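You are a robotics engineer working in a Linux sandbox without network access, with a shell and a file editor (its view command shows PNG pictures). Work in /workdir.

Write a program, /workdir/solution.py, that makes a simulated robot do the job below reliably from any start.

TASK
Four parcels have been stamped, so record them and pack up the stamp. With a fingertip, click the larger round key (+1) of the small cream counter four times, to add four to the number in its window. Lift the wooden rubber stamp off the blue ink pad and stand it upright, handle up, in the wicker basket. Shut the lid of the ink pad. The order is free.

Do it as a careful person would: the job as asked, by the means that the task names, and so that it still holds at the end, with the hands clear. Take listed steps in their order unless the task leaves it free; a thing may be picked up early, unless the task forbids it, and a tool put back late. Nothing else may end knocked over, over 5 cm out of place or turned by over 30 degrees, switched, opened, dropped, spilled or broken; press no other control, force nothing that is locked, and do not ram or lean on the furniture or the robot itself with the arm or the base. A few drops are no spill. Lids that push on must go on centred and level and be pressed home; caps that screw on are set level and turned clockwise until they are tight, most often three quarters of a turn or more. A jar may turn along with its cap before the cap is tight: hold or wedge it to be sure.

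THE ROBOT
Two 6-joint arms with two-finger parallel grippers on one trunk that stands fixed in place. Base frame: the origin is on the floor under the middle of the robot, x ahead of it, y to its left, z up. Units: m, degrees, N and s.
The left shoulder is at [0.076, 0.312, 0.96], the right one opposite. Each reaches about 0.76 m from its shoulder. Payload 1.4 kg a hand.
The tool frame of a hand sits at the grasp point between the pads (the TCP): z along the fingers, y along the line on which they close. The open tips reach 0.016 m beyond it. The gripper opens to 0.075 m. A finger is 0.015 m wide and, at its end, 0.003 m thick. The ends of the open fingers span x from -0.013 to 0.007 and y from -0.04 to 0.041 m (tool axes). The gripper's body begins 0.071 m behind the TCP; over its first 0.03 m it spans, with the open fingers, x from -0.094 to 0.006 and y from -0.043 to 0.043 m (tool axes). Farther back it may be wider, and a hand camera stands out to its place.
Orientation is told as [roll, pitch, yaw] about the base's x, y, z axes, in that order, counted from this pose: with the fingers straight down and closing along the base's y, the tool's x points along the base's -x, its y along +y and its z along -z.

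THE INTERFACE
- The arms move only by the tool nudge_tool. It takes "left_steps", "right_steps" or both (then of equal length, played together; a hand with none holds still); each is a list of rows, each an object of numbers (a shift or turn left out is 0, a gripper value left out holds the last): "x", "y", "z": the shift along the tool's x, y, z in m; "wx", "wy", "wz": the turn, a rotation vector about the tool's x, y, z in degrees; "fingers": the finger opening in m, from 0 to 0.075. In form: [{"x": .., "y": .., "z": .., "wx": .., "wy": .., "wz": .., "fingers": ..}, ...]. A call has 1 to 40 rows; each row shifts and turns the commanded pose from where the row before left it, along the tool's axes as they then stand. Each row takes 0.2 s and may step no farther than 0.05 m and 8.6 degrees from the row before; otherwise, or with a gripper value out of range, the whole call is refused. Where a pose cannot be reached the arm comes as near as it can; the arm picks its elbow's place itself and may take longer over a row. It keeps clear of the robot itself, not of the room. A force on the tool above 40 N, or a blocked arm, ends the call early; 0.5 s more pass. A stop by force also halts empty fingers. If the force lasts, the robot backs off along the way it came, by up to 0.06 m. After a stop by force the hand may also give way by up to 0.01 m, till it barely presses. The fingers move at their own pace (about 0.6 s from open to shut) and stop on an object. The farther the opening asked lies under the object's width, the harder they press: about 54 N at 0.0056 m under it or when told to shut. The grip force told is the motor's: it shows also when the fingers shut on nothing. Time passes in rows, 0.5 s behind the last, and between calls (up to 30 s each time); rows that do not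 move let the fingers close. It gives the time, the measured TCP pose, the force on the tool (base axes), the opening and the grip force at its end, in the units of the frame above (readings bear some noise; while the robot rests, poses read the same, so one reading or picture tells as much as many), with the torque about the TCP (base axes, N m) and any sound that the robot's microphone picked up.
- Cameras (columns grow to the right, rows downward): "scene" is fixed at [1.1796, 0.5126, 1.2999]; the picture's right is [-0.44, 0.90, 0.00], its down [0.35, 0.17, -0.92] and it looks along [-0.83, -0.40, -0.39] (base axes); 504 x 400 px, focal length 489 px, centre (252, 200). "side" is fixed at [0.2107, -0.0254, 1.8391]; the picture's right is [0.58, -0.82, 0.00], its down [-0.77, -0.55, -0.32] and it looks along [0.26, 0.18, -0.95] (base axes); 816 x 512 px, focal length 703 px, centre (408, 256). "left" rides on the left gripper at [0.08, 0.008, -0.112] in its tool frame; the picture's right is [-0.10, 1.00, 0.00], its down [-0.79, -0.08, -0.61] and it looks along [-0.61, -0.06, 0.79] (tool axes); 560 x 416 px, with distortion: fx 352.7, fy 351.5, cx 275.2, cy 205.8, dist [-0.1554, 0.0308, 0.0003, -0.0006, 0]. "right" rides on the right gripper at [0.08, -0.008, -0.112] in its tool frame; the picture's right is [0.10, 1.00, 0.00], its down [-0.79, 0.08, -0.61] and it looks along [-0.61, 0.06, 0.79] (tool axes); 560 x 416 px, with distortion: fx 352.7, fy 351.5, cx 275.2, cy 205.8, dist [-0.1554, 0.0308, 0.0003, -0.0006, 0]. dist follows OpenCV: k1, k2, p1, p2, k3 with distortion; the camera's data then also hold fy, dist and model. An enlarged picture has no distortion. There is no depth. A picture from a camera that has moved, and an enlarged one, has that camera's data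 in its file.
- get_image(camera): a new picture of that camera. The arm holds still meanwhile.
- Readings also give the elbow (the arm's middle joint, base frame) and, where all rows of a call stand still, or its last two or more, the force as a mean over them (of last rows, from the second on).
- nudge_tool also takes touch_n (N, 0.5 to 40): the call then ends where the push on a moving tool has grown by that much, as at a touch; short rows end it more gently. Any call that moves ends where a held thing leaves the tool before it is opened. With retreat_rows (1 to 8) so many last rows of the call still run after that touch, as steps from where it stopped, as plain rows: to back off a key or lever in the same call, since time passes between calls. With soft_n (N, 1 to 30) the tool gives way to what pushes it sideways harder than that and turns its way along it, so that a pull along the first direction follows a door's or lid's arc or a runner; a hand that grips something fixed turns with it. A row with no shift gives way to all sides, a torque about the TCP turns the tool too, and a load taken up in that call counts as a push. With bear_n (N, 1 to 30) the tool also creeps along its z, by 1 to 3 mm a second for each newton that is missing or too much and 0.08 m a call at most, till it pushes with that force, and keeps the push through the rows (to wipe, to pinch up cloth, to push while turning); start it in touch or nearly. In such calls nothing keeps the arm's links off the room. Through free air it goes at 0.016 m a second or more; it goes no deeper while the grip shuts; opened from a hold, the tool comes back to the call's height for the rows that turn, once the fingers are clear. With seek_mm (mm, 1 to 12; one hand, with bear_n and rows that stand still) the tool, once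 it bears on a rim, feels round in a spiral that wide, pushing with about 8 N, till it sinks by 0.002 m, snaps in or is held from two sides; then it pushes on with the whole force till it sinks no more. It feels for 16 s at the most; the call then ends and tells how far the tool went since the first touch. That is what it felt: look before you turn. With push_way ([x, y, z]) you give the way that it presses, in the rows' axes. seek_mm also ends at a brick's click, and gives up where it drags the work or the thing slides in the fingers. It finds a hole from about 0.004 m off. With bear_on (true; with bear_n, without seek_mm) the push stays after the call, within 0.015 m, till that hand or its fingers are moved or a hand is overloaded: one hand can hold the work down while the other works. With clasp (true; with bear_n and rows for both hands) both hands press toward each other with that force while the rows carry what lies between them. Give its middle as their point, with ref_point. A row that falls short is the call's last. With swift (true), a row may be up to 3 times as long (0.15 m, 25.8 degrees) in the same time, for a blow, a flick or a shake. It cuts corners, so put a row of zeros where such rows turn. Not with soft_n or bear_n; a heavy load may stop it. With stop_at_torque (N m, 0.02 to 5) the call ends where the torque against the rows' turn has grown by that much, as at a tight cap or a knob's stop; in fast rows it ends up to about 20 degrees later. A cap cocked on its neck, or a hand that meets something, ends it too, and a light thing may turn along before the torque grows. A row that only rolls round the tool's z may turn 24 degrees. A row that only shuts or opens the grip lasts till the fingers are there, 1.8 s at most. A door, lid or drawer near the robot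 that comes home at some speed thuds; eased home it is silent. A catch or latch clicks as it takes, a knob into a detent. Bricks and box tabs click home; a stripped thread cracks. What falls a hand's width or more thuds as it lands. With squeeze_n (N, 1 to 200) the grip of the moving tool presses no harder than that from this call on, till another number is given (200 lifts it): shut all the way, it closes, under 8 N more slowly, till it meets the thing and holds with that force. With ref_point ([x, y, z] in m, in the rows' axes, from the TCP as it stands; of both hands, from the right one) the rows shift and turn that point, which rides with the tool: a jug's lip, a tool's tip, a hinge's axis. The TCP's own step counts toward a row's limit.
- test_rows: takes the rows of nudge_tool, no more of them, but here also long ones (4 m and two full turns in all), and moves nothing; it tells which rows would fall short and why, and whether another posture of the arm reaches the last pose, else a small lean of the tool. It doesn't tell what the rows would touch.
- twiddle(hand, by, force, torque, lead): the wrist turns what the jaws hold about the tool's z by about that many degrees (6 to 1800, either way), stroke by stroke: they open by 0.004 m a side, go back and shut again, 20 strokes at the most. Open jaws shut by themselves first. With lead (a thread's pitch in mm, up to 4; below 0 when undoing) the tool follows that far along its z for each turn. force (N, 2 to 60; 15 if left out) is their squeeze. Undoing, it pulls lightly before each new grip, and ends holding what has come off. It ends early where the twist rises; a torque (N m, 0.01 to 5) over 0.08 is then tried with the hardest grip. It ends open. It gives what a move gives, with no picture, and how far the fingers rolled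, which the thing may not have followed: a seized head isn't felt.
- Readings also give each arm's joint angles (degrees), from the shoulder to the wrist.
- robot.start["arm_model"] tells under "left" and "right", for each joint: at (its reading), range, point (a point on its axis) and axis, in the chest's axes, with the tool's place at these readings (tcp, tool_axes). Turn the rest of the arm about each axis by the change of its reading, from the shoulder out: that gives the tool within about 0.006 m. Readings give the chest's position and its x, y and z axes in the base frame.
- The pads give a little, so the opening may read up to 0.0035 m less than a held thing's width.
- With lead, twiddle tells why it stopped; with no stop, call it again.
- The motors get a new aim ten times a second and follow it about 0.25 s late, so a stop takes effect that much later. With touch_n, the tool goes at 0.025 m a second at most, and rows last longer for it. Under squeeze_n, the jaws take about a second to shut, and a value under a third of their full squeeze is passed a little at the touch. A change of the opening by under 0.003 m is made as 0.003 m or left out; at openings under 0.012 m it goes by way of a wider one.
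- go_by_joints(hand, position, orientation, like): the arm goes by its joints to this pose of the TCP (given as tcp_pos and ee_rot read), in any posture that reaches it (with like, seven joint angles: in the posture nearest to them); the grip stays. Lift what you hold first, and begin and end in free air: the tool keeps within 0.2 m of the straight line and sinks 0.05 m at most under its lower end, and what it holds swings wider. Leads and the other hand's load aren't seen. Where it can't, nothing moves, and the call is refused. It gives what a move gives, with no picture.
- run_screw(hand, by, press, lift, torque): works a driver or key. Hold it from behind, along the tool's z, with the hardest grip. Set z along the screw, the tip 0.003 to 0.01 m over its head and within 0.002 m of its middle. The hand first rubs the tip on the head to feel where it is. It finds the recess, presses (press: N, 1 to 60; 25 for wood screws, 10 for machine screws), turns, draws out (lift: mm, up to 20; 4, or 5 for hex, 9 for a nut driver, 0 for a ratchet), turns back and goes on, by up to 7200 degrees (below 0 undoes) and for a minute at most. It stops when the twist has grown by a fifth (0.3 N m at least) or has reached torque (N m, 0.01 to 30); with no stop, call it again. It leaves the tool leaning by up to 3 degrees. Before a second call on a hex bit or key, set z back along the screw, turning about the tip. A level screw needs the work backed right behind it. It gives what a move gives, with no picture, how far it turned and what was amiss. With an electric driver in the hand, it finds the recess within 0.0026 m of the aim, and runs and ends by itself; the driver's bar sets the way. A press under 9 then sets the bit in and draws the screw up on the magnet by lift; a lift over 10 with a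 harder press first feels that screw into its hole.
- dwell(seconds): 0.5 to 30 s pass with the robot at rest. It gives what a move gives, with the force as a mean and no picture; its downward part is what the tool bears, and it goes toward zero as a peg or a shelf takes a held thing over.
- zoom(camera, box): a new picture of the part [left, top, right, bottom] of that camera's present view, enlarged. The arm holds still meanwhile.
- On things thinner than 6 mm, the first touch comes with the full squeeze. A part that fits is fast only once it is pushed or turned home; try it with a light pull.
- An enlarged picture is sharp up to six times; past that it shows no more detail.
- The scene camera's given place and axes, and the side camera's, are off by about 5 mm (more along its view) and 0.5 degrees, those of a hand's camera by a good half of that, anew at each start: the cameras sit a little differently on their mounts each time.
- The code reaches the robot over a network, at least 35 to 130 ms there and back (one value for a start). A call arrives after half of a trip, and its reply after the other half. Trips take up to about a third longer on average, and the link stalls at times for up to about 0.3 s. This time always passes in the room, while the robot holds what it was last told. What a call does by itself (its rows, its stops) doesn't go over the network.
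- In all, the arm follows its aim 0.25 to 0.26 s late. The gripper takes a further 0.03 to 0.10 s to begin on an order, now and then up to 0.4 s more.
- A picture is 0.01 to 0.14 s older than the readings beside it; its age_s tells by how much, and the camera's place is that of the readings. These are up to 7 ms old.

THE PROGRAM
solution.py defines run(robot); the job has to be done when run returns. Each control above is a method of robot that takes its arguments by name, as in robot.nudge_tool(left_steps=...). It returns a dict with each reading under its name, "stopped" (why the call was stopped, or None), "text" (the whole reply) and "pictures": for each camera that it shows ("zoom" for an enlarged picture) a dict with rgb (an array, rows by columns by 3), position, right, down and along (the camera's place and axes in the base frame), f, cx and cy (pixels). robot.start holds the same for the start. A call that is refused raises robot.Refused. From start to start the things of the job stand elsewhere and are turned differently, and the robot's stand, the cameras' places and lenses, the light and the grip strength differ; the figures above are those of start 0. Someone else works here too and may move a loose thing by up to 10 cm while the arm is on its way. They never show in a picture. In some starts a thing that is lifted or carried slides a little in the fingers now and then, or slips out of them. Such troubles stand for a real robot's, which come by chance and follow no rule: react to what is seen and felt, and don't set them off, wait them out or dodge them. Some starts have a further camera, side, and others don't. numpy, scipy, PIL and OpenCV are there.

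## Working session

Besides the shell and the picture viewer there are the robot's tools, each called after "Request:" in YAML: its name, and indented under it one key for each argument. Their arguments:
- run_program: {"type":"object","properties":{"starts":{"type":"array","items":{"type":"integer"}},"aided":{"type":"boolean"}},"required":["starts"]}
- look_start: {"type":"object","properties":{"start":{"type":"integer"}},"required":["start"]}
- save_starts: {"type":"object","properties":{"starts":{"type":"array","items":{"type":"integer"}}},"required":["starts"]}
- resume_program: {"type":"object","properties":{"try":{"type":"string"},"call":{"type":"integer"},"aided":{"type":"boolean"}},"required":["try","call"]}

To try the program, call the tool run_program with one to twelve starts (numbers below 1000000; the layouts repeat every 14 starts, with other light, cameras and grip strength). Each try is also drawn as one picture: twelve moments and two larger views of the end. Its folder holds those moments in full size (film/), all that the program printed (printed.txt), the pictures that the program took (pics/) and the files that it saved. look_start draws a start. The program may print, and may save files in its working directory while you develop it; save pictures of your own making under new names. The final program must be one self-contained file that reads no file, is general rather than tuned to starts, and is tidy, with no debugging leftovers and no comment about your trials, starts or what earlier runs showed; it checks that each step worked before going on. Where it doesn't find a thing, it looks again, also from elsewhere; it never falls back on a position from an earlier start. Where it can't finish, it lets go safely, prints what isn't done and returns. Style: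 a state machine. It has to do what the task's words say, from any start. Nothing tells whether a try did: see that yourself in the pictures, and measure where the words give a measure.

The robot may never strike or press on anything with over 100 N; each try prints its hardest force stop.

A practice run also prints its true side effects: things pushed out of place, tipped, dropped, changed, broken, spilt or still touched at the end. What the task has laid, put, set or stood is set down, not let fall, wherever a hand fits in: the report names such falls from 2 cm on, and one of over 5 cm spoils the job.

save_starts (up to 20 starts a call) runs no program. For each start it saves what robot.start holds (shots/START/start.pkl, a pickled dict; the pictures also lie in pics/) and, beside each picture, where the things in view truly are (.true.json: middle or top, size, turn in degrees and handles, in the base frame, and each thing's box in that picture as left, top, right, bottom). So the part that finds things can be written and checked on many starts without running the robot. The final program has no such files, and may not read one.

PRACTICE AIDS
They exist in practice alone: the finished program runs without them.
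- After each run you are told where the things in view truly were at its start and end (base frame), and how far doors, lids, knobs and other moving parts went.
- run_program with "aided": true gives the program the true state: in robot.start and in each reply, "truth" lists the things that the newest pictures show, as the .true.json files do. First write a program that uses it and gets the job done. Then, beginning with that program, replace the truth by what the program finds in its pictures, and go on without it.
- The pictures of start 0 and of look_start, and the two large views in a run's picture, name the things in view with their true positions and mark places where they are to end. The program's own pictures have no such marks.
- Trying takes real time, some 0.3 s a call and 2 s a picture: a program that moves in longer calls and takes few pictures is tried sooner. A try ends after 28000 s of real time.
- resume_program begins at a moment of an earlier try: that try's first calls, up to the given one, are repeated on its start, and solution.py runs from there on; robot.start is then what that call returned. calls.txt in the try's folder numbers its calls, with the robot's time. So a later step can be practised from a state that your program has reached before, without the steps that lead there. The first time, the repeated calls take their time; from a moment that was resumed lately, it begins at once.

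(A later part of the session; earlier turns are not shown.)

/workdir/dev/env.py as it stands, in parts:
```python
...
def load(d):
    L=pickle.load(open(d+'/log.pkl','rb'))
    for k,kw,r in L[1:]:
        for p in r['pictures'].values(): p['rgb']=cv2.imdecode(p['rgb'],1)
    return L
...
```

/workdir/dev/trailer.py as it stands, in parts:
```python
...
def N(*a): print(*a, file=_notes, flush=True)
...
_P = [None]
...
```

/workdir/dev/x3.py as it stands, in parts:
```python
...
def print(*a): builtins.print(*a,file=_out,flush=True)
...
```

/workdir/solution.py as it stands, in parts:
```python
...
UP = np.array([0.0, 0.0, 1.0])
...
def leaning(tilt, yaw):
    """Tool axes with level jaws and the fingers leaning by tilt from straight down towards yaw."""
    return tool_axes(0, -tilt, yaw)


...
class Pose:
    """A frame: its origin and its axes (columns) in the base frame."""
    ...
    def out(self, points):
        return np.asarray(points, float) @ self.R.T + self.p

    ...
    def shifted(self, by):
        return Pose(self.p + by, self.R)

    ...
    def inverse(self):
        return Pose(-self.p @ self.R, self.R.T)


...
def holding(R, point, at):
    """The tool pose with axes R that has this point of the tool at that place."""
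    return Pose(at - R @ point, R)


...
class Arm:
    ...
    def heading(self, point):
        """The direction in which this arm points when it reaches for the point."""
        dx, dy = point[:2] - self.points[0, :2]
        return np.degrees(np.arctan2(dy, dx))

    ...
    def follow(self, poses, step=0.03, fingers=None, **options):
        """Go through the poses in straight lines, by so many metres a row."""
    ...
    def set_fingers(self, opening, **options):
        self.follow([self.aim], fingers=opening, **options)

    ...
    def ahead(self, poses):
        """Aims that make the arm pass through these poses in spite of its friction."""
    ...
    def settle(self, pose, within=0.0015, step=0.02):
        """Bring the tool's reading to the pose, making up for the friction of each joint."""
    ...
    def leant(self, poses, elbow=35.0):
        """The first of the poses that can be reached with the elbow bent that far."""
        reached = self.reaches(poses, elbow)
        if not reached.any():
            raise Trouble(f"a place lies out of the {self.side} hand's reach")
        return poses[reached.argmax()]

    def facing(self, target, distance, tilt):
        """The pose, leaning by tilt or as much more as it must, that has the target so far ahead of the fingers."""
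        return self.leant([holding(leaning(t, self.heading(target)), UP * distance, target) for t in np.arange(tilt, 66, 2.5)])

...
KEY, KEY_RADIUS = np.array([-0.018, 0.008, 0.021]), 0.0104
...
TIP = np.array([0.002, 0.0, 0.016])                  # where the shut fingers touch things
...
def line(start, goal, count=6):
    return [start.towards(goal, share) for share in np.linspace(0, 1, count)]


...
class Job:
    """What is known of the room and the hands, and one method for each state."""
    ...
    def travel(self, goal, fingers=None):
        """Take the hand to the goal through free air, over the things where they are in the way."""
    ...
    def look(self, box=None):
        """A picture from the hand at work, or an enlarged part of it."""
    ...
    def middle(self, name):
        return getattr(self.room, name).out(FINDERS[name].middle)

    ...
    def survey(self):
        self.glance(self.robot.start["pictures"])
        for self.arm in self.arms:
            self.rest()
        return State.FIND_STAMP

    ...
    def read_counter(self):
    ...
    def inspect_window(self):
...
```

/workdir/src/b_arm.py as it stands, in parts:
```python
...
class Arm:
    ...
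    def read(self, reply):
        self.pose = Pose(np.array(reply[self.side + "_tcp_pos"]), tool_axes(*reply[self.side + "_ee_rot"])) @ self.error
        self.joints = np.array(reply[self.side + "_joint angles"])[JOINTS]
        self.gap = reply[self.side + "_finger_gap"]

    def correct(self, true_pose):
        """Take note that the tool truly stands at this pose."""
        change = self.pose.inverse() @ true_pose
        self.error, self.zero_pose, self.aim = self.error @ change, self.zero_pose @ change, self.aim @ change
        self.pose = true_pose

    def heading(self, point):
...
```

View /workdir/tmp/s.png

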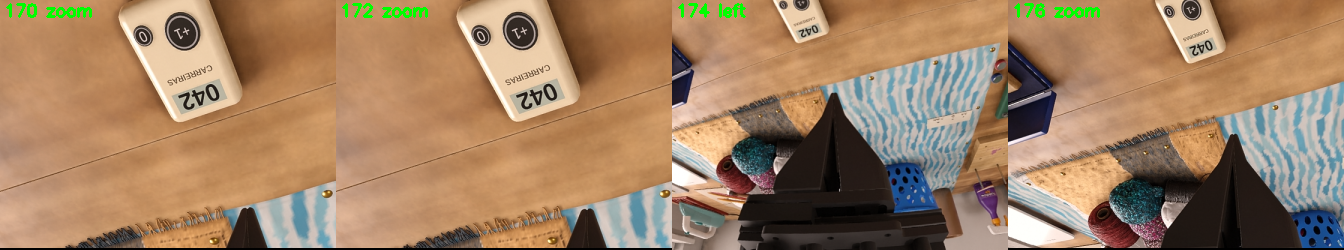

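```bash
cd /workdir && python3 - <<'E'
p='src/b_arm.py'; s=open(p).read()
s=s.replace('''        change = self.pose.inverse() @ true_pose
        self.error, self.zero_pose, self.aim = self.error @ change, self.zero_pose @ change, self.aim @ change
        self.pose = true_pose
''','''        change = self.pose.inverse() @ true_pose
        change = Pose(change.p, Rotation.from_matrix(change.R).as_matrix())
        self.pose, self.aim, self.error, self.zero_pose = (pose @ change for pose in (self.pose, self.aim, self.error, self.zero_pose))
''')
open(p,'w').write(s)
E
cat src/*.py dev/trailer.py > solution.py
```

```text
(no output)
```

Request:
run_program:
  starts: [100]
  aided: true

```text
start 100: the program ran to its end; ended at 102 s after 65 calls; force stops 0; side effects: counter row key was pressed out of turn; picture: runs/011_start100/film.png
truly, at the start (base frame, m): row key of the counter middle [0.442, 0.258, 0.8], slid to -0.0 (shut 0.0, open 0.002); rubber stamp middle [0.43, -0.104, 0.831], turned -90.0 degrees; work basket top [0.442, -0.358, 0.788], turned -143.0 degrees; lid of the ink pad middle [0.481, -0.104, 0.822], turned to 105.1 degrees (shut 0.0, open 180.0); work basket middle [0.442, -0.358, 0.83], turned -143.0 degrees; zero key of the counter middle [0.436, 0.234, 0.8], slid to -0.0 (shut 0.0, open 0.002); row counter middle [0.46, 0.25, 0.79], turned -90.0 degrees; ink pad middle [0.43, -0.104, 0.786], turned -90.0 degrees
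truly, at the end (base frame, m): row key of the counter middle [0.433, 0.259, 0.8], slid to -0.0 (shut 0.0, open 0.002); rubber stamp middle [0.448, -0.364, 0.827], turned -158.0 degrees; work basket top [0.442, -0.358, 0.788], turned -143.0 degrees; lid of the ink pad middle [0.429, -0.104, 0.795], turned to -0.0 degrees (shut 0.0, open 180.0); work basket middle [0.442, -0.358, 0.83], turned -143.0 degrees; zero key of the counter middle [0.428, 0.234, 0.8], slid to -0.0 (shut 0.0, open 0.002); row counter middle [0.451, 0.251, 0.79], turned -89.0 degrees; ink pad middle [0.429, -0.104, 0.786], turned -90.0 degrees
truly, parts that move: row key of the counter slides from 0 (shut) to 2 (open) mm: -0 at the start, -0 to -0 on the way, -0 at the end; lid of the ink pad turns from 0 (shut) to 180 (open) degrees: 105.1 at the start, -0 to 105.1 on the way, -0 at the end; zero key of the counter slides from 0 (shut) to 2 (open) mm: -0 at the start, -0 to -0 on the way, -0 at the end; kitchen scale tare button slides from 0 (shut) to 2 (open) mm: -0 at the start, -0 to -0 on the way, -0 at the end; lever of the button press turns from 0 (shut) to 62 (open) degrees: -0 at the start, -0 to -0 on the way, -0 at the end
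```

```bash
cd /workdir && sed -n '/^READ_COUNTER/,$p' runs/011_start100/notes.txt | cut -c1-170; python3 - <<'E'
import pickle,re,numpy as np
for d,rng in(('011_start100',range(46,66)),('010_start100',range(8,36))):
    L=pickle.load(open(f'runs/{d}/log.pkl','rb'))
    for c in rng:
        k,kw,r=L[c]
        if k=='nudge_tool':
            rows=kw['left_steps']; print(d,c,r['t'],[round(x['z']*1000,1) for x in rows],[round(x['x']*1000,1) for x in rows][:1],r['left_tcp_pos'],r['left_ee_rot'],r['left_gripper_force'],[l for l in r['text'].split('\n') if 'hear' in l],r['T']['row key of the counter']['centre'])
E
grep "TRUE row" runs/010_start100/notes.txt
```

```text
READ_COUNTER call 41 t 63.1 cpu 12.3
  44 l counter sup 0.79 [457.7 252.2 780. ] yaw 0  err [0.3 0.  1.1] [-0.3  1.1  0.1] tip-key [-44.8  -6.2 194.8]
  46 l counter sup 0.95 [461.5 252.4 780. ] yaw 1  err [0.3 0.  1. ] [-0.4  0.4  0.1] tip-key [-11.1  -6.2  93.9]
  48 l counter sup 0.98 [462.3 251.6 780. ] yaw 1  err [0.3 0.  1. ] [-0.3  0.1  0.1] tip-key [-10.5  -3.9  79.9]
   NUMBER 0
CLICK_KEY call 48 t 73.0 cpu 13.4
  51 l counter sup 0.93 [461.2 252.6 780. ] yaw 1  err [ 0.1 -0.   0.1] [-0.9  0.8  0.2] tip-key [ 2.7 -0.2 13.9]
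   TRUE row key of the counter [0.439, 0.258, 0.8] None None -0.0
READ_COUNTER call 52 t 84.0 cpu 13.8
  54 l counter sup 0.97 [458.8 250.2 780. ] yaw 1  err [ 0.5 -0.   1.6] [-0.4  0.1  0.1] tip-key [ 1.4 -3.3 75.5]
   NUMBER 2
CLICK_KEY call 54 t 85.2 cpu 14.3
  56 l counter sup 0.93 [457.3 252.9 780. ] yaw 1  err [ 0.2 -0.   0.2] [-1.   0.8  0.2] tip-key [ 1.1 -2.3 15.7]
   TRUE row key of the counter [0.436, 0.258, 0.8] None None -0.0
READ_COUNTER call 57 t 90.7 cpu 14.7
  59 l counter sup 0.98 [455.8 250.8 780. ] yaw 1  err [ 0.6 -0.   1.4] [-0.4  0.3  0. ] tip-key [-3.  -3.7 75. ]
   NUMBER 3
CLICK_KEY call 59 t 91.9 cpu 15.2
  61 l counter sup 0.93 [454.6 252.8 780. ] yaw 1  err [ 0.3 -0.   0.3] [-0.7  0.9  0.1] tip-key [-0.  -1.7 13.1]
   TRUE row key of the counter [0.433, 0.259, 0.8] None None -0.0
READ_COUNTER call 62 t 97.4 cpu 15.6
  64 l counter sup 0.98 [453.1 251.  780. ] yaw 1  err [ 0.7 -0.   1.7] [-0.5  0.1 -0. ] tip-key [-1.3 -2.7 75.8]
   NUMBER 4
PARK call 64 t 98.8 cpu 16.1
END call 65 t 102.5 cpu 16.1
011_start100 47 73.0 [11.1] [-2.6] [0.4315, 0.2554, 0.8981] [-0.5, -15.1, -6.8] 0.0 [] [0.442, 0.258, 0.8]
011_start100 49 78.7 [0.0] [0.0] [0.4333, 0.2547, 0.8984] [-0.4, -15.3, -6.7] 0.0 [] [0.442, 0.258, 0.8]
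011_start100 50 80.1 [17.0, 17.0, 17.1, 17.1] [2.0] [0.445, 0.2589, 0.8316] [-0.5, -10.5, -6.0] 0.0 [] [0.442, 0.258, 0.8]
011_start100 52 84.0 [5.1, 5.1, 5.1, 5.1, 5.1, 0.0, -5.4, -5.4, -5.4, -5.4, -5.4, -5.4, -5.4, -5.4] [2.2] [0.4397, 0.2589, 0.8399] [-0.8, -9.6, -5.9] 0.1 ['heard: click'] [0.439, 0.258, 0.8]
011_start100 53 85.2 [-16.8, -16.6, -16.4] [-1.8] [0.4397, 0.2543, 0.8943] [-0.8, -15.7, -6.4] 0.1 [] [0.439, 0.258, 0.8]
011_start100 55 87.0 [16.4, 16.4, 16.5, 16.6] [2.8] [0.4404, 0.2567, 0.8335] [-0.6, -10.1, -6.2] 0.1 [] [0.439, 0.258, 0.8]
011_start100 57 90.7 [5.2, 5.2, 5.2, 5.2, 5.2, 0.0, -5.4, -5.4, -5.4, -5.4, -5.4, -5.4, -5.4, -5.4] [2.4] [0.4361, 0.2589, 0.8403] [-1.2, -9.8, -6.0] 0.1 ['heard: click'] [0.436, 0.258, 0.8]
011_start100 58 91.9 [-16.8, -16.6, -16.4] [-1.9] [0.433, 0.2544, 0.894] [-1.2, -15.5, -6.5] 0.0 [] [0.436, 0.258, 0.8]
011_start100 60 93.8 [16.5, 16.6, 16.6, 16.7] [2.6] [0.4367, 0.2575, 0.831] [-0.5, -10.3, -6.4] 0.1 [] [0.436, 0.258, 0.8]
011_start100 62 97.4 [5.1, 5.1, 5.1, 5.2, 5.2, -0.0, -5.4, -5.4, -5.4, -5.4, -5.4, -5.4, -5.4, -5.4] [2.3] [0.4341, 0.2584, 0.8401] [-1.1, -9.9, -6.1] 0.1 ['heard: click'] [0.433, 0.259, 0.8]
011_start100 63 98.8 [-16.8, -16.6, -16.4] [-1.9] [0.432, 0.2555, 0.8948] [-0.9, -15.6, -6.6] 0.0 [] [0.433, 0.259, 0.8]
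011_start100 65 102.5 [-11.9, -11.8, -11.6, -11.6, -11.3, -11.3, -11.0, -10.9, -10.6, -10.5, -20.2, -19.2, -18.1] [3.9] [0.2825, 0.3795, 1.0315] [-0.4, -14.9, 15.3] 0.1 [] [0.433, 0.259, 0.8]
010_start100 8 13.2 [11.0] [-2.7] [0.4367, 0.2556, 0.9025] [-0.4, -16.1, -6.7] 0.0 [] [0.442, 0.258, 0.8]
010_start100 10 18.7 [0.0] [0.0] [0.4363, 0.2555, 0.9009] [-0.3, -15.8, -6.8] 0.0 [] [0.442, 0.258, 0.8]
010_start100 11 20.1 [17.0, 17.0, 17.0, 17.1] [1.9] [0.4461, 0.2578, 0.8324] [-0.3, -10.5, -6.1] 0.0 [] [0.442, 0.258, 0.8]
010_start100 12 20.9 [-4.5] [5.3] [0.4441, 0.2595, 0.8324] [-0.3, -10.1, -5.9] 0.1 [] [0.442, 0.258, 0.8]
010_start100 14 24.4 [4.9, 4.9, 4.9, 4.9, 4.9, 4.9, 0.0, -4.7, -4.7, -4.7, -4.7, -4.7, -19.6] [1.0] [0.4409, 0.2595, 0.8423] [-0.7, -9.9, -5.9] 0.1 ['heard: click'] [0.442, 0.258, 0.8]
010_start100 15 25.1 [20.8] [6.0] [0.4439, 0.2598, 0.8335] [-1.0, -11.3, -5.8] 0.1 [] [0.442, 0.258, 0.8]
010_start100 16 28.1 [4.5, 4.5, 4.5, 4.5, 4.5, -0.0, -4.7, -4.7, -4.7, -4.7, -4.7, -19.6] [0.9] [0.4396, 0.2593, 0.8421] [-0.9, -10.1, -5.9] 0.1 ['heard: click'] [0.442, 0.258, 0.8]
010_start100 17 28.9 [20.8] [6.0] [0.4415, 0.2594, 0.8314] [-0.9, -11.0, -5.9] 0.0 [] [0.442, 0.258, 0.8]
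010_start100 18 31.8 [4.5, 4.5, 4.5, 4.5, 4.5, -0.0, -4.7, -4.7, -4.7, -4.7, -4.7, -19.6] [0.9] [0.4402, 0.2593, 0.8416] [-0.9, -10.0, -5.9] 0.1 ['heard: click'] [0.442, 0.258, 0.8]
010_start100 19 33.0 [-16.8, -16.6, -16.4] [-1.8] [0.4387, 0.2555, 0.8951] [-0.9, -15.6, -6.5] 0.0 [] [0.442, 0.258, 0.8]
010_start100 21 34.9 [16.8, 16.8, 16.9, 16.9] [2.0] [0.4447, 0.2577, 0.8335] [-0.4, -10.5, -6.0] 0.0 [] [0.442, 0.258, 0.8]
010_start100 23 38.4 [4.4, 4.4, 4.4, 4.4, 4.4, 4.4, -0.0, -4.7, -4.7, -4.7, -4.7, -4.7, -19.6] [1.9] [0.4397, 0.2583, 0.8404] [-1.0, -10.0, -6.1] 0.0 ['heard: click'] [0.442, 0.258, 0.8]
010_start100 24 39.2 [20.8] [6.0] [0.4429, 0.2579, 0.8312] [-1.2, -10.8, -6.1] 0.1 [] [0.442, 0.258, 0.8]
010_start100 25 42.2 [4.5, 4.5, 4.5, 4.5, 4.5, -0.0, -4.7, -4.7, -4.7, -4.7, -4.7, -19.6] [0.9] [0.4404, 0.2592, 0.8395] [-1.2, -10.0, -6.0] 0.1 ['heard: click'] [0.442, 0.258, 0.8]
010_start100 26 43.0 [20.9] [6.0] [0.4432, 0.2595, 0.8305] [-1.0, -10.8, -6.0] 0.0 [] [0.442, 0.258, 0.8]
010_start100 27 46.0 [4.5, 4.5, 4.5, 4.5, 4.5, 0.0, -4.7, -4.7, -4.7, -4.7, -4.7, -19.6] [0.9] [0.4395, 0.2592, 0.8412] [-1.0, -9.9, -6.1] 0.1 ['heard: click'] [0.442, 0.258, 0.8]
010_start100 28 47.2 [-16.8, -16.6, -16.4] [-1.8] [0.4378, 0.2553, 0.8935] [-1.0, -15.9, -6.6] 0.2 [] [0.442, 0.258, 0.8]
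010_start100 30 49.1 [16.6, 16.6, 16.7, 16.7] [2.0] [0.4438, 0.2578, 0.8319] [-0.3, -10.4, -6.1] 0.0 [] [0.442, 0.258, 0.8]
010_start100 32 50.8 [26.0, -0.0, -0.0, -43.3] [11.9] [0.4358, 0.2598, 0.838] [-1.1, -9.2, -6.2] 0.2 ['heard: click'] [0.44, 0.258, 0.8]
010_start100 33 51.5 [20.8] [6.0] [0.4447, 0.2588, 0.833] [-1.0, -11.3, -6.2] 0.1 [] [0.44, 0.258, 0.8]
010_start100 34 52.9 [22.5, -0.0, -0.0, -43.4] [4.5] [0.4386, 0.2593, 0.8369] [-1.0, -9.4, -6.2] 0.0 [] [0.44, 0.258, 0.8]
010_start100 35 53.7 [16.3] [3.4] [0.4457, 0.2588, 0.8345] [-1.0, -11.4, -6.1] 0.1 [] [0.44, 0.258, 0.8]
   TRUE row key of the counter [0.429, 0.26, 0.8] None None -0.0
   TRUE row key of the counter [0.425, 0.261, 0.8] None None -0.0
```

```bash
cd /workdir && cat > dev/press_mode.py <<'E'

def _heard(): return int('click' in _LOG[-1][2]['text'])
def _run(robot):
    job = Job(robot); job.survey(); job.read_counter(); arm, room = job.arm, job.room
    arm.set_fingers(0.0, squeeze_n=20); out = {}
    def tip(mm): return holding(axes, TIP, key + mm / 1000 * UP)
    def lead(mm): return arm.ahead([tip(mm)])[0]
    def R(): p = lead(-9); arm.follow([p, p, tip(30)], step=0.006)
    def split():
        p = lead(-9); arm.follow([p], step=0.006); a = _heard(); arm.follow([tip(30)], step=0.006); return f'{a}{_heard()}'
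    def fast(): p = lead(-9); arm.follow([p, p, p, tip(30)], step=0.048)
    def fastup(): p = lead(-9); arm.follow(line(arm.aim, p, 6)[1:] + [p, p, tip(30)], step=0.048)
    def fastdown(): p = lead(-9); arm.follow([p, p, p] + line(p, tip(30), 9)[1:], step=0.048)
    def shallow(): p = lead(-6); arm.follow([p, p, tip(30)], step=0.006)
    def plain(): a = arm.aim; p = a.shifted(-UP * (arm.pose.out(TIP)[2] - key[2] + 0.009)); arm.follow([p, p, a.shifted(0.016 * UP)], step=0.006)
    for rep in range(5):
        for name, f, tilt, dx in (('R', R, 10, 0), ('split', split, 10, 0), ('fast', fast, 10, 0), ('fastup', fastup, 10, 0), ('fastdown', fastdown, 10, 0),
                                  ('shallow', shallow, 10, 0), ('plain', plain, 10, 0), ('inward', R, 10, 0.005), ('tilt25', R, 25, 0)):
            key = room.counter.out(KEY + [dx - 0.0015, 0.001, 0]); before = job.number; old = room.counter.p.copy()
            axes = arm.leant([holding(leaning(t, arm.heading(key)), TIP, key + 0.02 * UP) for t in range(tilt, 50, 5)]).R
            arm.settle(tip(14), within=0.002)
            extra = f() or ''
            if not job.inspect_window(): job.read_counter()
            job.press_depth = 0.009
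            out.setdefault(name, []).append(f'{job.number - before}{"/" + extra if extra else ""}({(room.counter.p - old)[0] * 1000:.0f})')
    for k, v in out.items(): N('RESULT', k, *v)
E
cat src/*.py dev/trailer.py dev/press_mode.py > solution.py
```

```text
(no output)
```

Request:
run_program:
  starts: [104,105]
  aided: true

```text
start 104: the program ran to its end; ended at 377 s after 291 calls; force stops 0; side effects: none; picture: runs/012_start104/film.png
truly, at the start (base frame, m): row key of the counter middle [0.492, 0.208, 0.8], slid to -0.0 (shut 0.0, open 0.002); rubber stamp middle [0.48, -0.082, 0.831], turned -90.0 degrees; work basket top [0.537, -0.363, 0.788], turned 150.0 degrees; lid of the ink pad middle [0.531, -0.082, 0.822], turned to 105.1 degrees (shut 0.0, open 180.0); ink pad middle [0.48, -0.082, 0.786], turned -90.0 degrees; work basket middle [0.537, -0.363, 0.83], turned 150.0 degrees; zero key of the counter middle [0.486, 0.184, 0.8], slid to -0.0 (shut 0.0, open 0.002); row counter middle [0.51, 0.2, 0.79], turned -90.0 degrees; lever of the button press middle [0.693, 0.582, 1.087], turned to -0.0 degrees (shut 0.0, open 62.0)
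truly, at the end (base frame, m): row key of the counter middle [0.47, 0.209, 0.8], slid to -0.0 (shut 0.0, open 0.002); rubber stamp middle [0.48, -0.082, 0.831], turned -90.0 degrees; work basket top [0.537, -0.363, 0.788], turned 150.0 degrees; lid of the ink pad middle [0.531, -0.082, 0.822], turned to 105.1 degrees (shut 0.0, open 180.0); zero key of the counter middle [0.464, 0.185, 0.8], slid to -0.0 (shut 0.0, open 0.002); row counter middle [0.488, 0.202, 0.79], turned -88.0 degrees; ink pad middle [0.48, -0.082, 0.786], turned -90.0 degrees; work basket middle [0.537, -0.363, 0.83], turned 150.0 degrees; slack turn of waxed cord middle [0.786, 0.105, 0.798]; spool of waxed cord middle [0.795, 0.056, 0.815], turned 153.0 degrees; ball of ladder ribbon middle [0.763, -0.046, 0.833], turned 75.0 degrees; wrapped ball of striped viscose middle [0.856, 0.014, 0.835], turned 73.0 degrees
truly, parts that move: row key of the counter slides from 0 (shut) to 2 (open) mm: -0 at the start, -0 to 1.3 on the way, -0 at the end; lid of the ink pad turns from 0 (shut) to 180 (open) degrees: 105.1 at the start, 105.1 to 105.1 on the way, 105.1 at the end; zero key of the counter slides from 0 (shut) to 2 (open) mm: -0 at the start, -0 to -0 on the way, -0 at the end; lever of the button press turns from 0 (shut) to 62 (open) degrees: -0 at the start, -0 to -0 on the way, -0 at the end

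start 105: the program ran to its end; ended at 370 s after 272 calls; force stops 0; side effects: row counter was pushed out of place; picture: runs/012_start105/film.png
truly, at the start (base frame, m): row key of the counter middle [0.442, 0.258, 0.8], slid to -0.0 (shut 0.0, open 0.002); rubber stamp middle [0.43, -0.016, 0.831], turned -90.0 degrees; work basket top [0.427, -0.334, 0.788], turned 94.0 degrees; lid of the ink pad middle [0.481, -0.016, 0.822], turned to 105.1 degrees (shut 0.0, open 180.0); zero key of the counter middle [0.436, 0.234, 0.8], slid to -0.0 (shut 0.0, open 0.002); row counter middle [0.46, 0.25, 0.79], turned -90.0 degrees; work basket middle [0.427, -0.334, 0.83], turned 94.0 degrees; ink pad middle [0.43, -0.016, 0.786], turned -90.0 degrees
truly, at the end (base frame, m): row key of the counter middle [0.366, 0.262, 0.8], slid to -0.0 (shut 0.0, open 0.002); rubber stamp middle [0.43, -0.016, 0.831], turned -90.0 degrees; work basket top [0.427, -0.334, 0.788], turned 94.0 degrees; lid of the ink pad middle [0.481, -0.016, 0.822], turned to 105.1 degrees (shut 0.0, open 180.0); zero key of the counter middle [0.363, 0.237, 0.8], slid to -0.0 (shut 0.0, open 0.002); row counter middle [0.385, 0.256, 0.79], turned -82.0 degrees; work basket middle [0.427, -0.334, 0.83], turned 94.0 degrees; ink pad middle [0.43, -0.016, 0.786], turned -90.0 degrees; slack turn of waxed cord middle [0.736, 0.155, 0.798]; spool of waxed cord middle [0.745, 0.106, 0.815], turned 153.0 degrees; button blank middle [0.65, 0.57, 0.785], turned -90.0 degrees; ball of ladder ribbon middle [0.713, 0.004, 0.833], turned 75.0 degrees
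truly, parts that move: row key of the counter slides from 0 (shut) to 2 (open) mm: -0 at the start, -0 to 1.3 on the way, -0 at the end; lid of the ink pad turns from 0 (shut) to 180 (open) degrees: 105.1 at the start, 105.1 to 105.1 on the way, 105.1 at the end; zero key of the counter slides from 0 (shut) to 2 (open) mm: -0 at the start, -0 to -0 on the way, -0 at the end; lever of the button press turns from 0 (shut) to 62 (open) degrees: -0 at the start, -0 to -0 on the way, -0 at the end
```

```bash
cd /workdir && grep -h RESULT runs/012_*/notes.txt
```

```text
RESULT R 1(-1) 1(-0) 2(-2) 1(-0) 2(-2)
RESULT split 2/10(-0) 1/10(0) 2/10(-2) 1/10(-1) 2/10(-2)
RESULT fast 1(-2) 1(0) 1(-1) 1(-1) 1(-1)
RESULT fastup 1(0) 2(-3) 1(-2) 1(0) 1(-0)
RESULT fastdown 1(0) 2(-4) 2(-1) 2(-2) 1(0)
RESULT shallow 1(-0) 2(-2) 1(0) 1(0) 1(-0)
RESULT plain 0(-0) 0(0) 0(-0) 0(0) 0(0)
RESULT inward 1(0) 1(-0) 1(-0) 2(-2) 1(-0)
RESULT tilt25 2(2) 3(1) 5(2) 4(3) 3(-0)
RESULT R 2(-3) 2(-3) 1(-2) 3(-3) 2(-3)
RESULT split 2/10(-3) 1/10(-1) 2/10(-3) 2/10(-2) 1/10(-2)
RESULT fast 1(-1) 1(-1) 1(-0) 1(-1) 1(-1)
RESULT fastup 1(-0) 1(-1) 1(-1) 1(0) 1(-1)
RESULT fastdown 3(-5) 1(-2) 2(-4) 1(-4) 2(-4)
RESULT shallow 1(-1) 1(-0) 1(-4) 1(-3) 1(-4)
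RESULT plain 0(-0) 0(0) 2(-3) 2(-2) 0(0)
RESULT inward 1(0) 1(-4) 2(-3) 2(-2) 1(0)
RESULT tilt25 2(-1) 4(-1) 3(1) 1(-1) 3(0)
```

```bash
cd /workdir && cat > dev/press_mode.py <<'E'

def _run(robot):
    job = Job(robot); job.survey(); job.read_counter(); arm, room = job.arm, job.room
    arm.set_fingers(0.0, squeeze_n=20); out = {}
    def tip(mm): return holding(axes, TIP, key + mm / 1000 * UP)
    def lead(mm): return arm.ahead([tip(mm)])[0]
    def fast(d, hold=2):
        def f(): p = lead(-d); arm.follow([p] * (hold + 1) + [p.shifted(UP * 0.047), tip(45)], step=0.048)
        return f
    def split(d):
        def f():
            p = lead(-d); arm.follow([p], step=0.048); job.look(); now = _P[0].T['row key of the counter']['now']; F = _LOG[-2][2]['left_contact_force']
            sl = (arm.pose.out(TIP) - key) * 1000
            arm.follow([p.shifted(UP * 0.047), tip(45)], step=0.048); return f'{now}{F}{sl}'
        return f
    for rep in range(7):
        for name, f, tilt in (('f13', fast(13), 10), ('f18', fast(18), 10), ('f24', fast(24), 10), ('f18h0', fast(18, 0), 10), ('f18t3', fast(18), 3), ('f18t18', fast(18), 18), ('f24h1', fast(24, 1), 10)) if rep else (
                ('s9', split(9), 10), ('s13', split(13), 10), ('s18', split(18), 10), ('s24', split(24), 10)):
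            key = room.counter.out(KEY + [-0.0015, 0.001, 0]); before = job.number; old = room.counter.p.copy()
            axes = arm.leant([holding(leaning(t, arm.heading(key)), TIP, key + 0.02 * UP) for t in range(tilt, 50, 5)]).R
            arm.settle(tip(14), within=0.002)
            extra = f() or ''
            if not job.inspect_window(): job.read_counter()
            out.setdefault(name, []).append(f'{job.number - before}{"/" + extra if extra else ""}({(room.counter.p - old)[0] * 1000:.0f})')
    for k, v in out.items(): N('RESULT', k, *v)
E
cat src/*.py dev/trailer.py dev/press_mode.py > solution.py
```

```text
(no output)
```

Request:
run_program:
  starts: [0,105,107]
  aided: true

```text
start 0: the program ran to its end; ended at 78 s after 69 calls; force stops 1, the hardest at 40 N; side effects: row counter is still touched; counter row key is still touched; picture: runs/013_start0/film.png
truly, at the start (base frame, m): row key of the counter middle [0.542, 0.208, 0.8], slid to -0.0 (shut 0.0, open 0.002); rubber stamp middle [0.582, 0.03, 0.831], turned -90.0 degrees; work basket top [0.576, -0.178, 0.788], turned 96.0 degrees; lid of the ink pad middle [0.633, 0.03, 0.822], turned to 105.1 degrees (shut 0.0, open 180.0); work basket middle [0.576, -0.178, 0.83], turned 96.0 degrees; ink pad middle [0.582, 0.03, 0.786], turned -90.0 degrees
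truly, at the end (base frame, m): row key of the counter middle [0.536, 0.21, 0.798], slid to 0.0012 (shut 0.0, open 0.002); rubber stamp middle [0.582, 0.03, 0.831], turned -90.0 degrees; work basket top [0.576, -0.178, 0.788], turned 96.0 degrees; lid of the ink pad middle [0.633, 0.03, 0.822], turned to 105.1 degrees (shut 0.0, open 180.0); zero key of the counter middle [0.53, 0.185, 0.8], slid to -0.0 (shut 0.0, open 0.002); row counter middle [0.554, 0.202, 0.79], turned -90.0 degrees; ink pad middle [0.582, 0.03, 0.786], turned -90.0 degrees; slack turn of waxed cord middle [0.836, 0.105, 0.798]; spool of waxed cord middle [0.845, 0.056, 0.815], turned 153.0 degrees; button blank middle [0.75, 0.52, 0.785], turned -90.0 degrees; ball of ladder ribbon middle [0.813, -0.046, 0.833], turned 75.0 degrees; work basket middle [0.576, -0.178, 0.83], turned 96.0 degrees; button blank middle [0.785, 0.52, 0.785], turned -90.0 degrees; wrapped ball of striped viscose middle [0.906, 0.014, 0.835], turned 73.0 degrees; needle gauge middle [0.9, 0.43, 0.782], turned -90.0 degrees; spool of braided cord middle [0.958, 0.119, 0.826], turned 97.0 degrees
truly, parts that move: row key of the counter slides from 0 (shut) to 2 (open) mm: -0 at the start, -0 to 1.4 on the way, 1.2 at the end; lid of the ink pad turns from 0 (shut) to 180 (open) degrees: 105.1 at the start, 105.1 to 105.1 on the way, 105.1 at the end; zero key of the counter slides from 0 (shut) to 2 (open) mm: -0 at the start, -0 to -0 on the way, -0 at the end
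CRASH ouble(f"the {self.side} hand did not get there: {reply['stopped'] or 'out of reach'}")
<run_path>.Trouble: the left hand did not get there: stopped in row 3 (left hand): the force on the tool passed its limit at 40 N (the readings are from after the stop); the commanded pose is now the measured one

start 105: the program ran to its end; ended at 38 s after 31 calls; force stops 1, the hardest at 40 N; side effects: row counter is still touched; counter row key is still touched; picture: runs/013_start105/film.png
truly, at the start (base frame, m): row key of the counter middle [0.442, 0.258, 0.8], slid to -0.0 (shut 0.0, open 0.002); rubber stamp middle [0.43, -0.016, 0.831], turned -90.0 degrees; work basket top [0.427, -0.334, 0.788], turned 94.0 degrees; lid of the ink pad middle [0.481, -0.016, 0.822], turned to 105.1 degrees (shut 0.0, open 180.0); zero key of the counter middle [0.436, 0.234, 0.8], slid to -0.0 (shut 0.0, open 0.002); row counter middle [0.46, 0.25, 0.79], turned -90.0 degrees; work basket middle [0.427, -0.334, 0.83], turned 94.0 degrees; ink pad middle [0.43, -0.016, 0.786], turned -90.0 degrees
truly, at the end (base frame, m): row key of the counter middle [0.437, 0.259, 0.798], slid to 0.0012 (shut 0.0, open 0.002); rubber stamp middle [0.43, -0.016, 0.831], turned -90.0 degrees; work basket top [0.427, -0.334, 0.788], turned 94.0 degrees; lid of the ink pad middle [0.481, -0.016, 0.822], turned to 105.1 degrees (shut 0.0, open 180.0); zero key of the counter middle [0.431, 0.235, 0.8], slid to -0.0 (shut 0.0, open 0.002); row counter middle [0.455, 0.251, 0.79], turned -90.0 degrees; work basket middle [0.427, -0.334, 0.83], turned 94.0 degrees; ink pad middle [0.43, -0.016, 0.786], turned -90.0 degrees; slack turn of waxed cord middle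 [0.736, 0.155, 0.798]; spool of waxed cord middle [0.745, 0.106, 0.815], turned 153.0 degrees; ball of ladder ribbon middle [0.713, 0.004, 0.833], turned 75.0 degrees; button blank middle [0.65, 0.57, 0.785], turned -90.0 degrees; button blank middle [0.685, 0.57, 0.785], turned -90.0 degrees; wrapped ball of striped viscose middle [0.806, 0.064, 0.835], turned 73.0 degrees; needle gauge middle [0.8, 0.48, 0.782], turned -90.0 degrees; spool of braided cord middle [0.858, 0.169, 0.826], turned 97.0 degrees
truly, parts that move: row key of the counter slides from 0 (shut) to 2 (open) mm: -0 at the start, -0 to 1.4 on the way, 1.2 at the end; lid of the ink pad turns from 0 (shut) to 180 (open) degrees: 105.1 at the start, 105.1 to 105.1 on the way, 105.1 at the end; zero key of the counter slides from 0 (shut) to 2 (open) mm: -0 at the start, -0 to -0 on the way, -0 at the end; lever of the button press turns from 0 (shut) to 62 (open) degrees: -0 at the start, -0 to -0 on the way, -0 at the end
CRASH ouble(f"the {self.side} hand did not get there: {reply['stopped'] or 'out of reach'}")
<run_path>.Trouble: the left hand did not get there: stopped in row 1 (left hand): the force on the tool passed its limit at 40 N (the readings are from after the stop); the commanded pose is now the measured one

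start 107: the program ran to its end; ended at 39 s after 31 calls; force stops 1, the hardest at 40 N; side effects: counter row key is still touched; picture: runs/013_start107/film.png
truly, at the start (base frame, m): row key of the counter middle [0.492, 0.158, 0.8], slid to -0.0 (shut 0.0, open 0.002); rubber stamp middle [0.508, -0.02, 0.831], turned -90.0 degrees; work basket top [0.514, -0.266, 0.788], turned -61.0 degrees; lid of the ink pad middle [0.559, -0.02, 0.822], turned to 105.1 degrees (shut 0.0, open 180.0); work basket middle [0.514, -0.266, 0.83], turned -61.0 degrees; zero key of the counter middle [0.486, 0.134, 0.8], slid to -0.0 (shut 0.0, open 0.002); ink pad middle [0.508, -0.02, 0.786], turned -90.0 degrees; row counter middle [0.51, 0.15, 0.79], turned -90.0 degrees
truly, at the end (base frame, m): row key of the counter middle [0.489, 0.159, 0.799], slid to 0.0005 (shut 0.0, open 0.002); rubber stamp middle [0.508, -0.02, 0.831], turned -90.0 degrees; work basket top [0.514, -0.266, 0.788], turned -61.0 degrees; lid of the ink pad middle [0.559, -0.02, 0.822], turned to 105.1 degrees (shut 0.0, open 180.0); zero key of the counter middle [0.483, 0.135, 0.8], slid to -0.0 (shut 0.0, open 0.002); row counter middle [0.507, 0.151, 0.79], turned -90.0 degrees; ink pad middle [0.508, -0.02, 0.786], turned -90.0 degrees; slack turn of waxed cord middle [0.786, 0.055, 0.798]; work basket middle [0.514, -0.266, 0.83], turned -61.0 degrees; spool of waxed cord middle [0.795, 0.006, 0.815], turned 153.0 degrees; ball of ladder ribbon middle [0.763, -0.096, 0.833], turned 75.0 degrees; wrapped ball of striped viscose middle [0.856, -0.036, 0.835], turned 73.0 degrees; needle gauge middle [0.85, 0.38, 0.782], turned -90.0 degrees; spool of braided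 cord middle [0.908, 0.069, 0.826], turned 97.0 degrees
truly, parts that move: row key of the counter slides from 0 (shut) to 2 (open) mm: -0 at the start, -0 to 1.4 on the way, 0.5 at the end; lid of the ink pad turns from 0 (shut) to 180 (open) degrees: 105.1 at the start, 105.1 to 105.1 on the way, 105.1 at the end; zero key of the counter slides from 0 (shut) to 2 (open) mm: -0 at the start, -0 to -0 on the way, -0 at the end; lever of the button press turns from 0 (shut) to 62 (open) degrees: -0 at the start, -0 to -0 on the way, -0 at the end
CRASH ouble(f"the {self.side} hand did not get there: {reply['stopped'] or 'out of reach'}")
<run_path>.Trouble: the left hand did not get there: stopped in row 1 (left hand): the force on the tool passed its limit at 40 N (the readings are from after the stop); the commanded pose is now the measured one
```

```bash
cd /workdir; grep -h RESULT runs/013_*/notes.txt
```

```text
(no output)
```

```bash
cd /workdir && for s in 0 105 107; do echo "== $s" $(grep -E "NUMBER" runs/013_start$s/notes.txt | tr -d '\n' | sed 's/ *NUMBER//g'); done; python3 - <<'E'
import pickle,re,numpy as np
for d in('013_start0','013_start105','013_start107'):
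    L=pickle.load(open(f'runs/{d}/log.pkl','rb'))
    for c in range(10,len(L)):
        k,kw,r=L[c]
        if k=='nudge_tool' and 'left_steps' in kw:
            rows=kw['left_steps']
            if r['left_tcp_pos'][2]<.822 or r['stopped']: print(d,c,[round(x['z']*1000,1) for x in rows],[round(x['x']*1000,1) for x in rows][:1],r['left_tcp_pos'],r['left_ee_rot'],r['left_contact_force'],L[min(c+1,len(L)-1)][2]['T']['row key of the counter']['now'],bool(r['stopped']))
E
```

```text
== 0 0 1 2 3 4 5 6 7 8 9
== 105 0 1 2 3
== 107 0 1 2 3
013_start0 16 [24.4] [5.4] [0.5424, 0.2103, 0.8166] [-1.7, -11.2, -9.8] [4.2, 0.0, 5.4] 0.0013 False
013_start0 22 [29.4] [10.8] [0.5434, 0.2079, 0.8168] [-2.0, -11.9, -9.9] [7.8, -1.3, 4.6] 0.0013 False
013_start0 28 [34.2] [11.9] [0.5438, 0.2079, 0.8164] [-2.0, -12.2, -9.9] [-4.5, -0.2, 7.5] 0.0013 False
013_start0 35 [39.6] [8.8] [0.5433, 0.2066, 0.816] [-2.0, -12.1, -10.0] [7.9, -1.2, 10.3] 0.0014 False
013_start0 69 [41.4, 0.0, 0.0, -44.6, -20.8] [24.0] [0.5361, 0.2089, 0.8185] [-2.1, -20.0, -9.9] [4.6, -1.1, 1.4] 0.0012 True
013_start105 12 [25.2] [9.7] [0.4448, 0.2594, 0.815] [-0.6, -8.8, -5.8] [4.3, -0.7, 7.6] 0.0013 False
013_start105 19 [29.8] [4.3] [0.4408, 0.2584, 0.8147] [-0.7, -8.4, -5.9] [1.1, 0.1, 8.4] 0.0014 False
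013_start105 25 [33.1] [8.6] [0.4393, 0.2574, 0.8145] [-0.7, -8.6, -6.0] [2.1, 0.5, 11.4] 0.0014 False
013_start105 31 [37.5] [5.7] [0.4371, 0.2575, 0.8156] [-0.6, -8.7, -6.1] [-0.5, 1.1, 1.1] 0.0012 True
013_start107 12 [25.8] [8.0] [0.4944, 0.1629, 0.8156] [-0.3, -7.0, -17.3] [6.9, -3.5, 5.2] 0.0013 False
013_start107 18 [29.8] [8.6] [0.4939, 0.162, 0.815] [-0.4, -7.0, -17.5] [2.4, -0.9, 8.4] 0.0014 False
013_start107 25 [31.2] [-0.3] [0.4904, 0.1629, 0.8148] [-0.3, -6.0, -17.5] [3.0, -1.4, 9.5] 0.0014 False
013_start107 31 [40.7] [10.0] [0.4906, 0.1628, 0.8163] [-0.4, -6.9, -17.5] [-0.3, -0.6, -0.1] 0.0005 True
```

```bash
cd /workdir && cat > dev/press_mode.py <<'E'

def _run(robot):
    job = Job(robot); job.survey(); job.read_counter(); arm, room = job.arm, job.room
    arm.set_fingers(0.0, squeeze_n=20); out = {}
    def tip(mm): return holding(axes, TIP, key + mm / 1000 * UP)
    def lead(mm): return arm.ahead([tip(mm)])[0]
    def fast(d, hold=2):
        def f(): p = lead(-d); arm.follow([p] * (hold + 1) + [p.shifted(UP * 0.047), tip(45)], step=0.048)
        return f
    try:
      for rep in range(4):
        for name, f, tilt in (('f8', fast(8), 10), ('f12', fast(12), 10), ('f10h0', fast(10, 0), 10), ('f10h1', fast(10, 1), 10), ('f10t3', fast(10), 3), ('f10t18', fast(10), 18)):
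            key = room.counter.out(KEY + [-0.002, 0.001, 0]); before = job.number; old = room.counter.p.copy()
            axes = arm.leant([holding(leaning(t, arm.heading(key)), TIP, key + 0.02 * UP) for t in range(tilt, 50, 5)]).R
            for i in range(3):
                if i: job.travel(arm.facing(job.middle("counter"), 0.10, 15))
                arm.settle(tip(13), within=0.003)
                f()
            if not job.inspect_window(): job.read_counter()
            out.setdefault(name, []).append(f'{job.number - before}({(room.counter.p - old)[0] * 1000:.0f})')
    finally:
      for k, v in out.items(): N('RESULT', k, *v)
E
cat src/*.py dev/trailer.py dev/press_mode.py > solution.py
```

```text
(no output)
```

Request:
run_program:
  starts: [0,105,107]
  aided: true

```text
start 0: the program ran to its end; ended at 388 s after 315 calls; force stops 0; side effects: none; picture: runs/014_start0/film.png
truly, at the start (base frame, m): row key of the counter middle [0.542, 0.208, 0.8], slid to -0.0 (shut 0.0, open 0.002); rubber stamp middle [0.582, 0.03, 0.831], turned -90.0 degrees; work basket top [0.576, -0.178, 0.788], turned 96.0 degrees; lid of the ink pad middle [0.633, 0.03, 0.822], turned to 105.1 degrees (shut 0.0, open 180.0); work basket middle [0.576, -0.178, 0.83], turned 96.0 degrees; ink pad middle [0.582, 0.03, 0.786], turned -90.0 degrees
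truly, at the end (base frame, m): row key of the counter middle [0.528, 0.212, 0.8], slid to -0.0 (shut 0.0, open 0.002); rubber stamp middle [0.582, 0.03, 0.831], turned -90.0 degrees; work basket top [0.576, -0.178, 0.788], turned 96.0 degrees; lid of the ink pad middle [0.633, 0.03, 0.822], turned to 105.1 degrees (shut 0.0, open 180.0); zero key of the counter middle [0.522, 0.188, 0.8], slid to -0.0 (shut 0.0, open 0.002); row counter middle [0.546, 0.205, 0.79], turned -88.0 degrees; ink pad middle [0.582, 0.03, 0.786], turned -90.0 degrees; slack turn of waxed cord middle [0.836, 0.105, 0.798]; spool of waxed cord middle [0.845, 0.056, 0.815], turned 153.0 degrees; ball of ladder ribbon middle [0.813, -0.046, 0.833], turned 75.0 degrees; work basket middle [0.576, -0.178, 0.83], turned 96.0 degrees; button blank middle [0.75, 0.52, 0.785], turned -90.0 degrees; button blank middle [0.785, 0.52, 0.785], turned -90.0 degrees; wrapped ball of striped viscose middle [0.906, 0.014, 0.835], turned 73.0 degrees
truly, parts that move: row key of the counter slides from 0 (shut) to 2 (open) mm: -0 at the start, -0 to -0 on the way, -0 at the end; lid of the ink pad turns from 0 (shut) to 180 (open) degrees: 105.1 at the start, 105.1 to 105.1 on the way, 105.1 at the end; zero key of the counter slides from 0 (shut) to 2 (open) mm: -0 at the start, -0 to -0 on the way, -0 at the end

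start 105: the program ran to its end; ended at 354 s after 273 calls; force stops 0; side effects: row counter was pushed out of place; picture: runs/014_start105/film.png
truly, at the start (base frame, m): row key of the counter middle [0.442, 0.258, 0.8], slid to -0.0 (shut 0.0, open 0.002); rubber stamp middle [0.43, -0.016, 0.831], turned -90.0 degrees; work basket top [0.427, -0.334, 0.788], turned 94.0 degrees; lid of the ink pad middle [0.481, -0.016, 0.822], turned to 105.1 degrees (shut 0.0, open 180.0); zero key of the counter middle [0.436, 0.234, 0.8], slid to -0.0 (shut 0.0, open 0.002); row counter middle [0.46, 0.25, 0.79], turned -90.0 degrees; work basket middle [0.427, -0.334, 0.83], turned 94.0 degrees; ink pad middle [0.43, -0.016, 0.786], turned -90.0 degrees
truly, at the end (base frame, m): row key of the counter middle [0.387, 0.27, 0.8], slid to -0.0 (shut 0.0, open 0.002); rubber stamp middle [0.43, -0.016, 0.831], turned -90.0 degrees; work basket top [0.427, -0.334, 0.788], turned 94.0 degrees; lid of the ink pad middle [0.481, -0.016, 0.822], turned to 105.1 degrees (shut 0.0, open 180.0); zero key of the counter middle [0.382, 0.245, 0.8], slid to -0.0 (shut 0.0, open 0.002); row counter middle [0.405, 0.263, 0.79], turned -86.0 degrees; work basket middle [0.427, -0.334, 0.83], turned 94.0 degrees; ink pad middle [0.43, -0.016, 0.786], turned -90.0 degrees; slack turn of waxed cord middle [0.736, 0.155, 0.798]; spool of waxed cord middle [0.745, 0.106, 0.815], turned 153.0 degrees; button blank middle [0.65, 0.57, 0.785], turned -90.0 degrees; ball of ladder ribbon middle [0.713, 0.004, 0.833], turned 75.0 degrees
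truly, parts that move: row key of the counter slides from 0 (shut) to 2 (open) mm: -0 at the start, -0 to -0 on the way, -0 at the end; lid of the ink pad turns from 0 (shut) to 180 (open) degrees: 105.1 at the start, 105.1 to 105.1 on the way, 105.1 at the end; zero key of the counter slides from 0 (shut) to 2 (open) mm: -0 at the start, -0 to -0 on the way, -0 at the end; lever of the button press turns from 0 (shut) to 62 (open) degrees: -0 at the start, -0 to -0 on the way, -0 at the end

start 107: the program ran to its end; ended at 357 s after 267 calls; force stops 0; side effects: none; picture: runs/014_start107/film.png
truly, at the start (base frame, m): row key of the counter middle [0.492, 0.158, 0.8], slid to -0.0 (shut 0.0, open 0.002); rubber stamp middle [0.508, -0.02, 0.831], turned -90.0 degrees; work basket top [0.514, -0.266, 0.788], turned -61.0 degrees; lid of the ink pad middle [0.559, -0.02, 0.822], turned to 105.1 degrees (shut 0.0, open 180.0); work basket middle [0.514, -0.266, 0.83], turned -61.0 degrees; zero key of the counter middle [0.486, 0.134, 0.8], slid to -0.0 (shut 0.0, open 0.002); ink pad middle [0.508, -0.02, 0.786], turned -90.0 degrees; row counter middle [0.51, 0.15, 0.79], turned -90.0 degrees
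truly, at the end (base frame, m): row key of the counter middle [0.451, 0.174, 0.8], slid to -0.0 (shut 0.0, open 0.002); rubber stamp middle [0.508, -0.02, 0.831], turned -90.0 degrees; work basket top [0.514, -0.266, 0.788], turned -61.0 degrees; lid of the ink pad middle [0.559, -0.02, 0.822], turned to 105.1 degrees (shut 0.0, open 180.0); zero key of the counter middle [0.445, 0.15, 0.8], slid to -0.0 (shut 0.0, open 0.002); row counter middle [0.469, 0.167, 0.79], turned -88.0 degrees; ink pad middle [0.508, -0.02, 0.786], turned -90.0 degrees; work basket middle [0.514, -0.266, 0.83], turned -61.0 degrees; slack turn of waxed cord middle [0.786, 0.055, 0.798]; spool of waxed cord middle [0.795, 0.006, 0.815], turned 153.0 degrees; ball of ladder ribbon middle [0.763, -0.096, 0.833], turned 75.0 degrees
truly, parts that move: row key of the counter slides from 0 (shut) to 2 (open) mm: -0 at the start, -0 to -0 on the way, -0 at the end; lid of the ink pad turns from 0 (shut) to 180 (open) degrees: 105.1 at the start, 105.1 to 105.1 on the way, 105.1 at the end; zero key of the counter slides from 0 (shut) to 2 (open) mm: -0 at the start, -0 to -0 on the way, -0 at the end; lever of the button press turns from 0 (shut) to 62 (open) degrees: -0 at the start, -0 to -0 on the way, -0 at the end
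```

```bash
cd /workdir; grep -h RESULT runs/014_*/notes.txt
```

```text
RESULT f8 3(-4) 3(-3) 3(-1) 3(-2)
RESULT f12 3(-1) 3(-2) 3(-1) 3(-3)
RESULT f10h0 0(-0) 0(0) 0(-0) 0(0)
RESULT f10h1 3(-0) 3(-2) 3(-2) 3(-2)
RESULT f10t3 3(-2) 3(-0) 3(-1) 6(-5)
RESULT f10t18 4(10) 3(4) 3(2) 4(-1)
RESULT f8 3(-7) 3(-5) 3(-4) 3(-3)
RESULT f12 3(-5) 3(-5) 3(-5) 3(-7)
RESULT f10h0 1(-1) 4(-1) 3(-0) 3(-1)
RESULT f10h1 3(-5) 3(-6) 3(-5) 3(-3)
RESULT f10t3 5(-6) 4(-8) 5(-6) 3(-7)
RESULT f10t18 3(5) 3(8) 3(9) 3(9)
RESULT f8 3(-3) 3(-3) 3(-4) 4(-5)
RESULT f12 4(-4) 3(-5) 3(-4) 3(-5)
RESULT f10h0 2(-1) 3(-1) 0(-1) 3(-1)
RESULT f10h1 3(-4) 3(-3) 3(-5) 3(-5)
RESULT f10t3 3(-1) 3(-2) 3(-3) 4(-5)
RESULT f10t18 3(6) 3(5) 3(5) 3(6)
```

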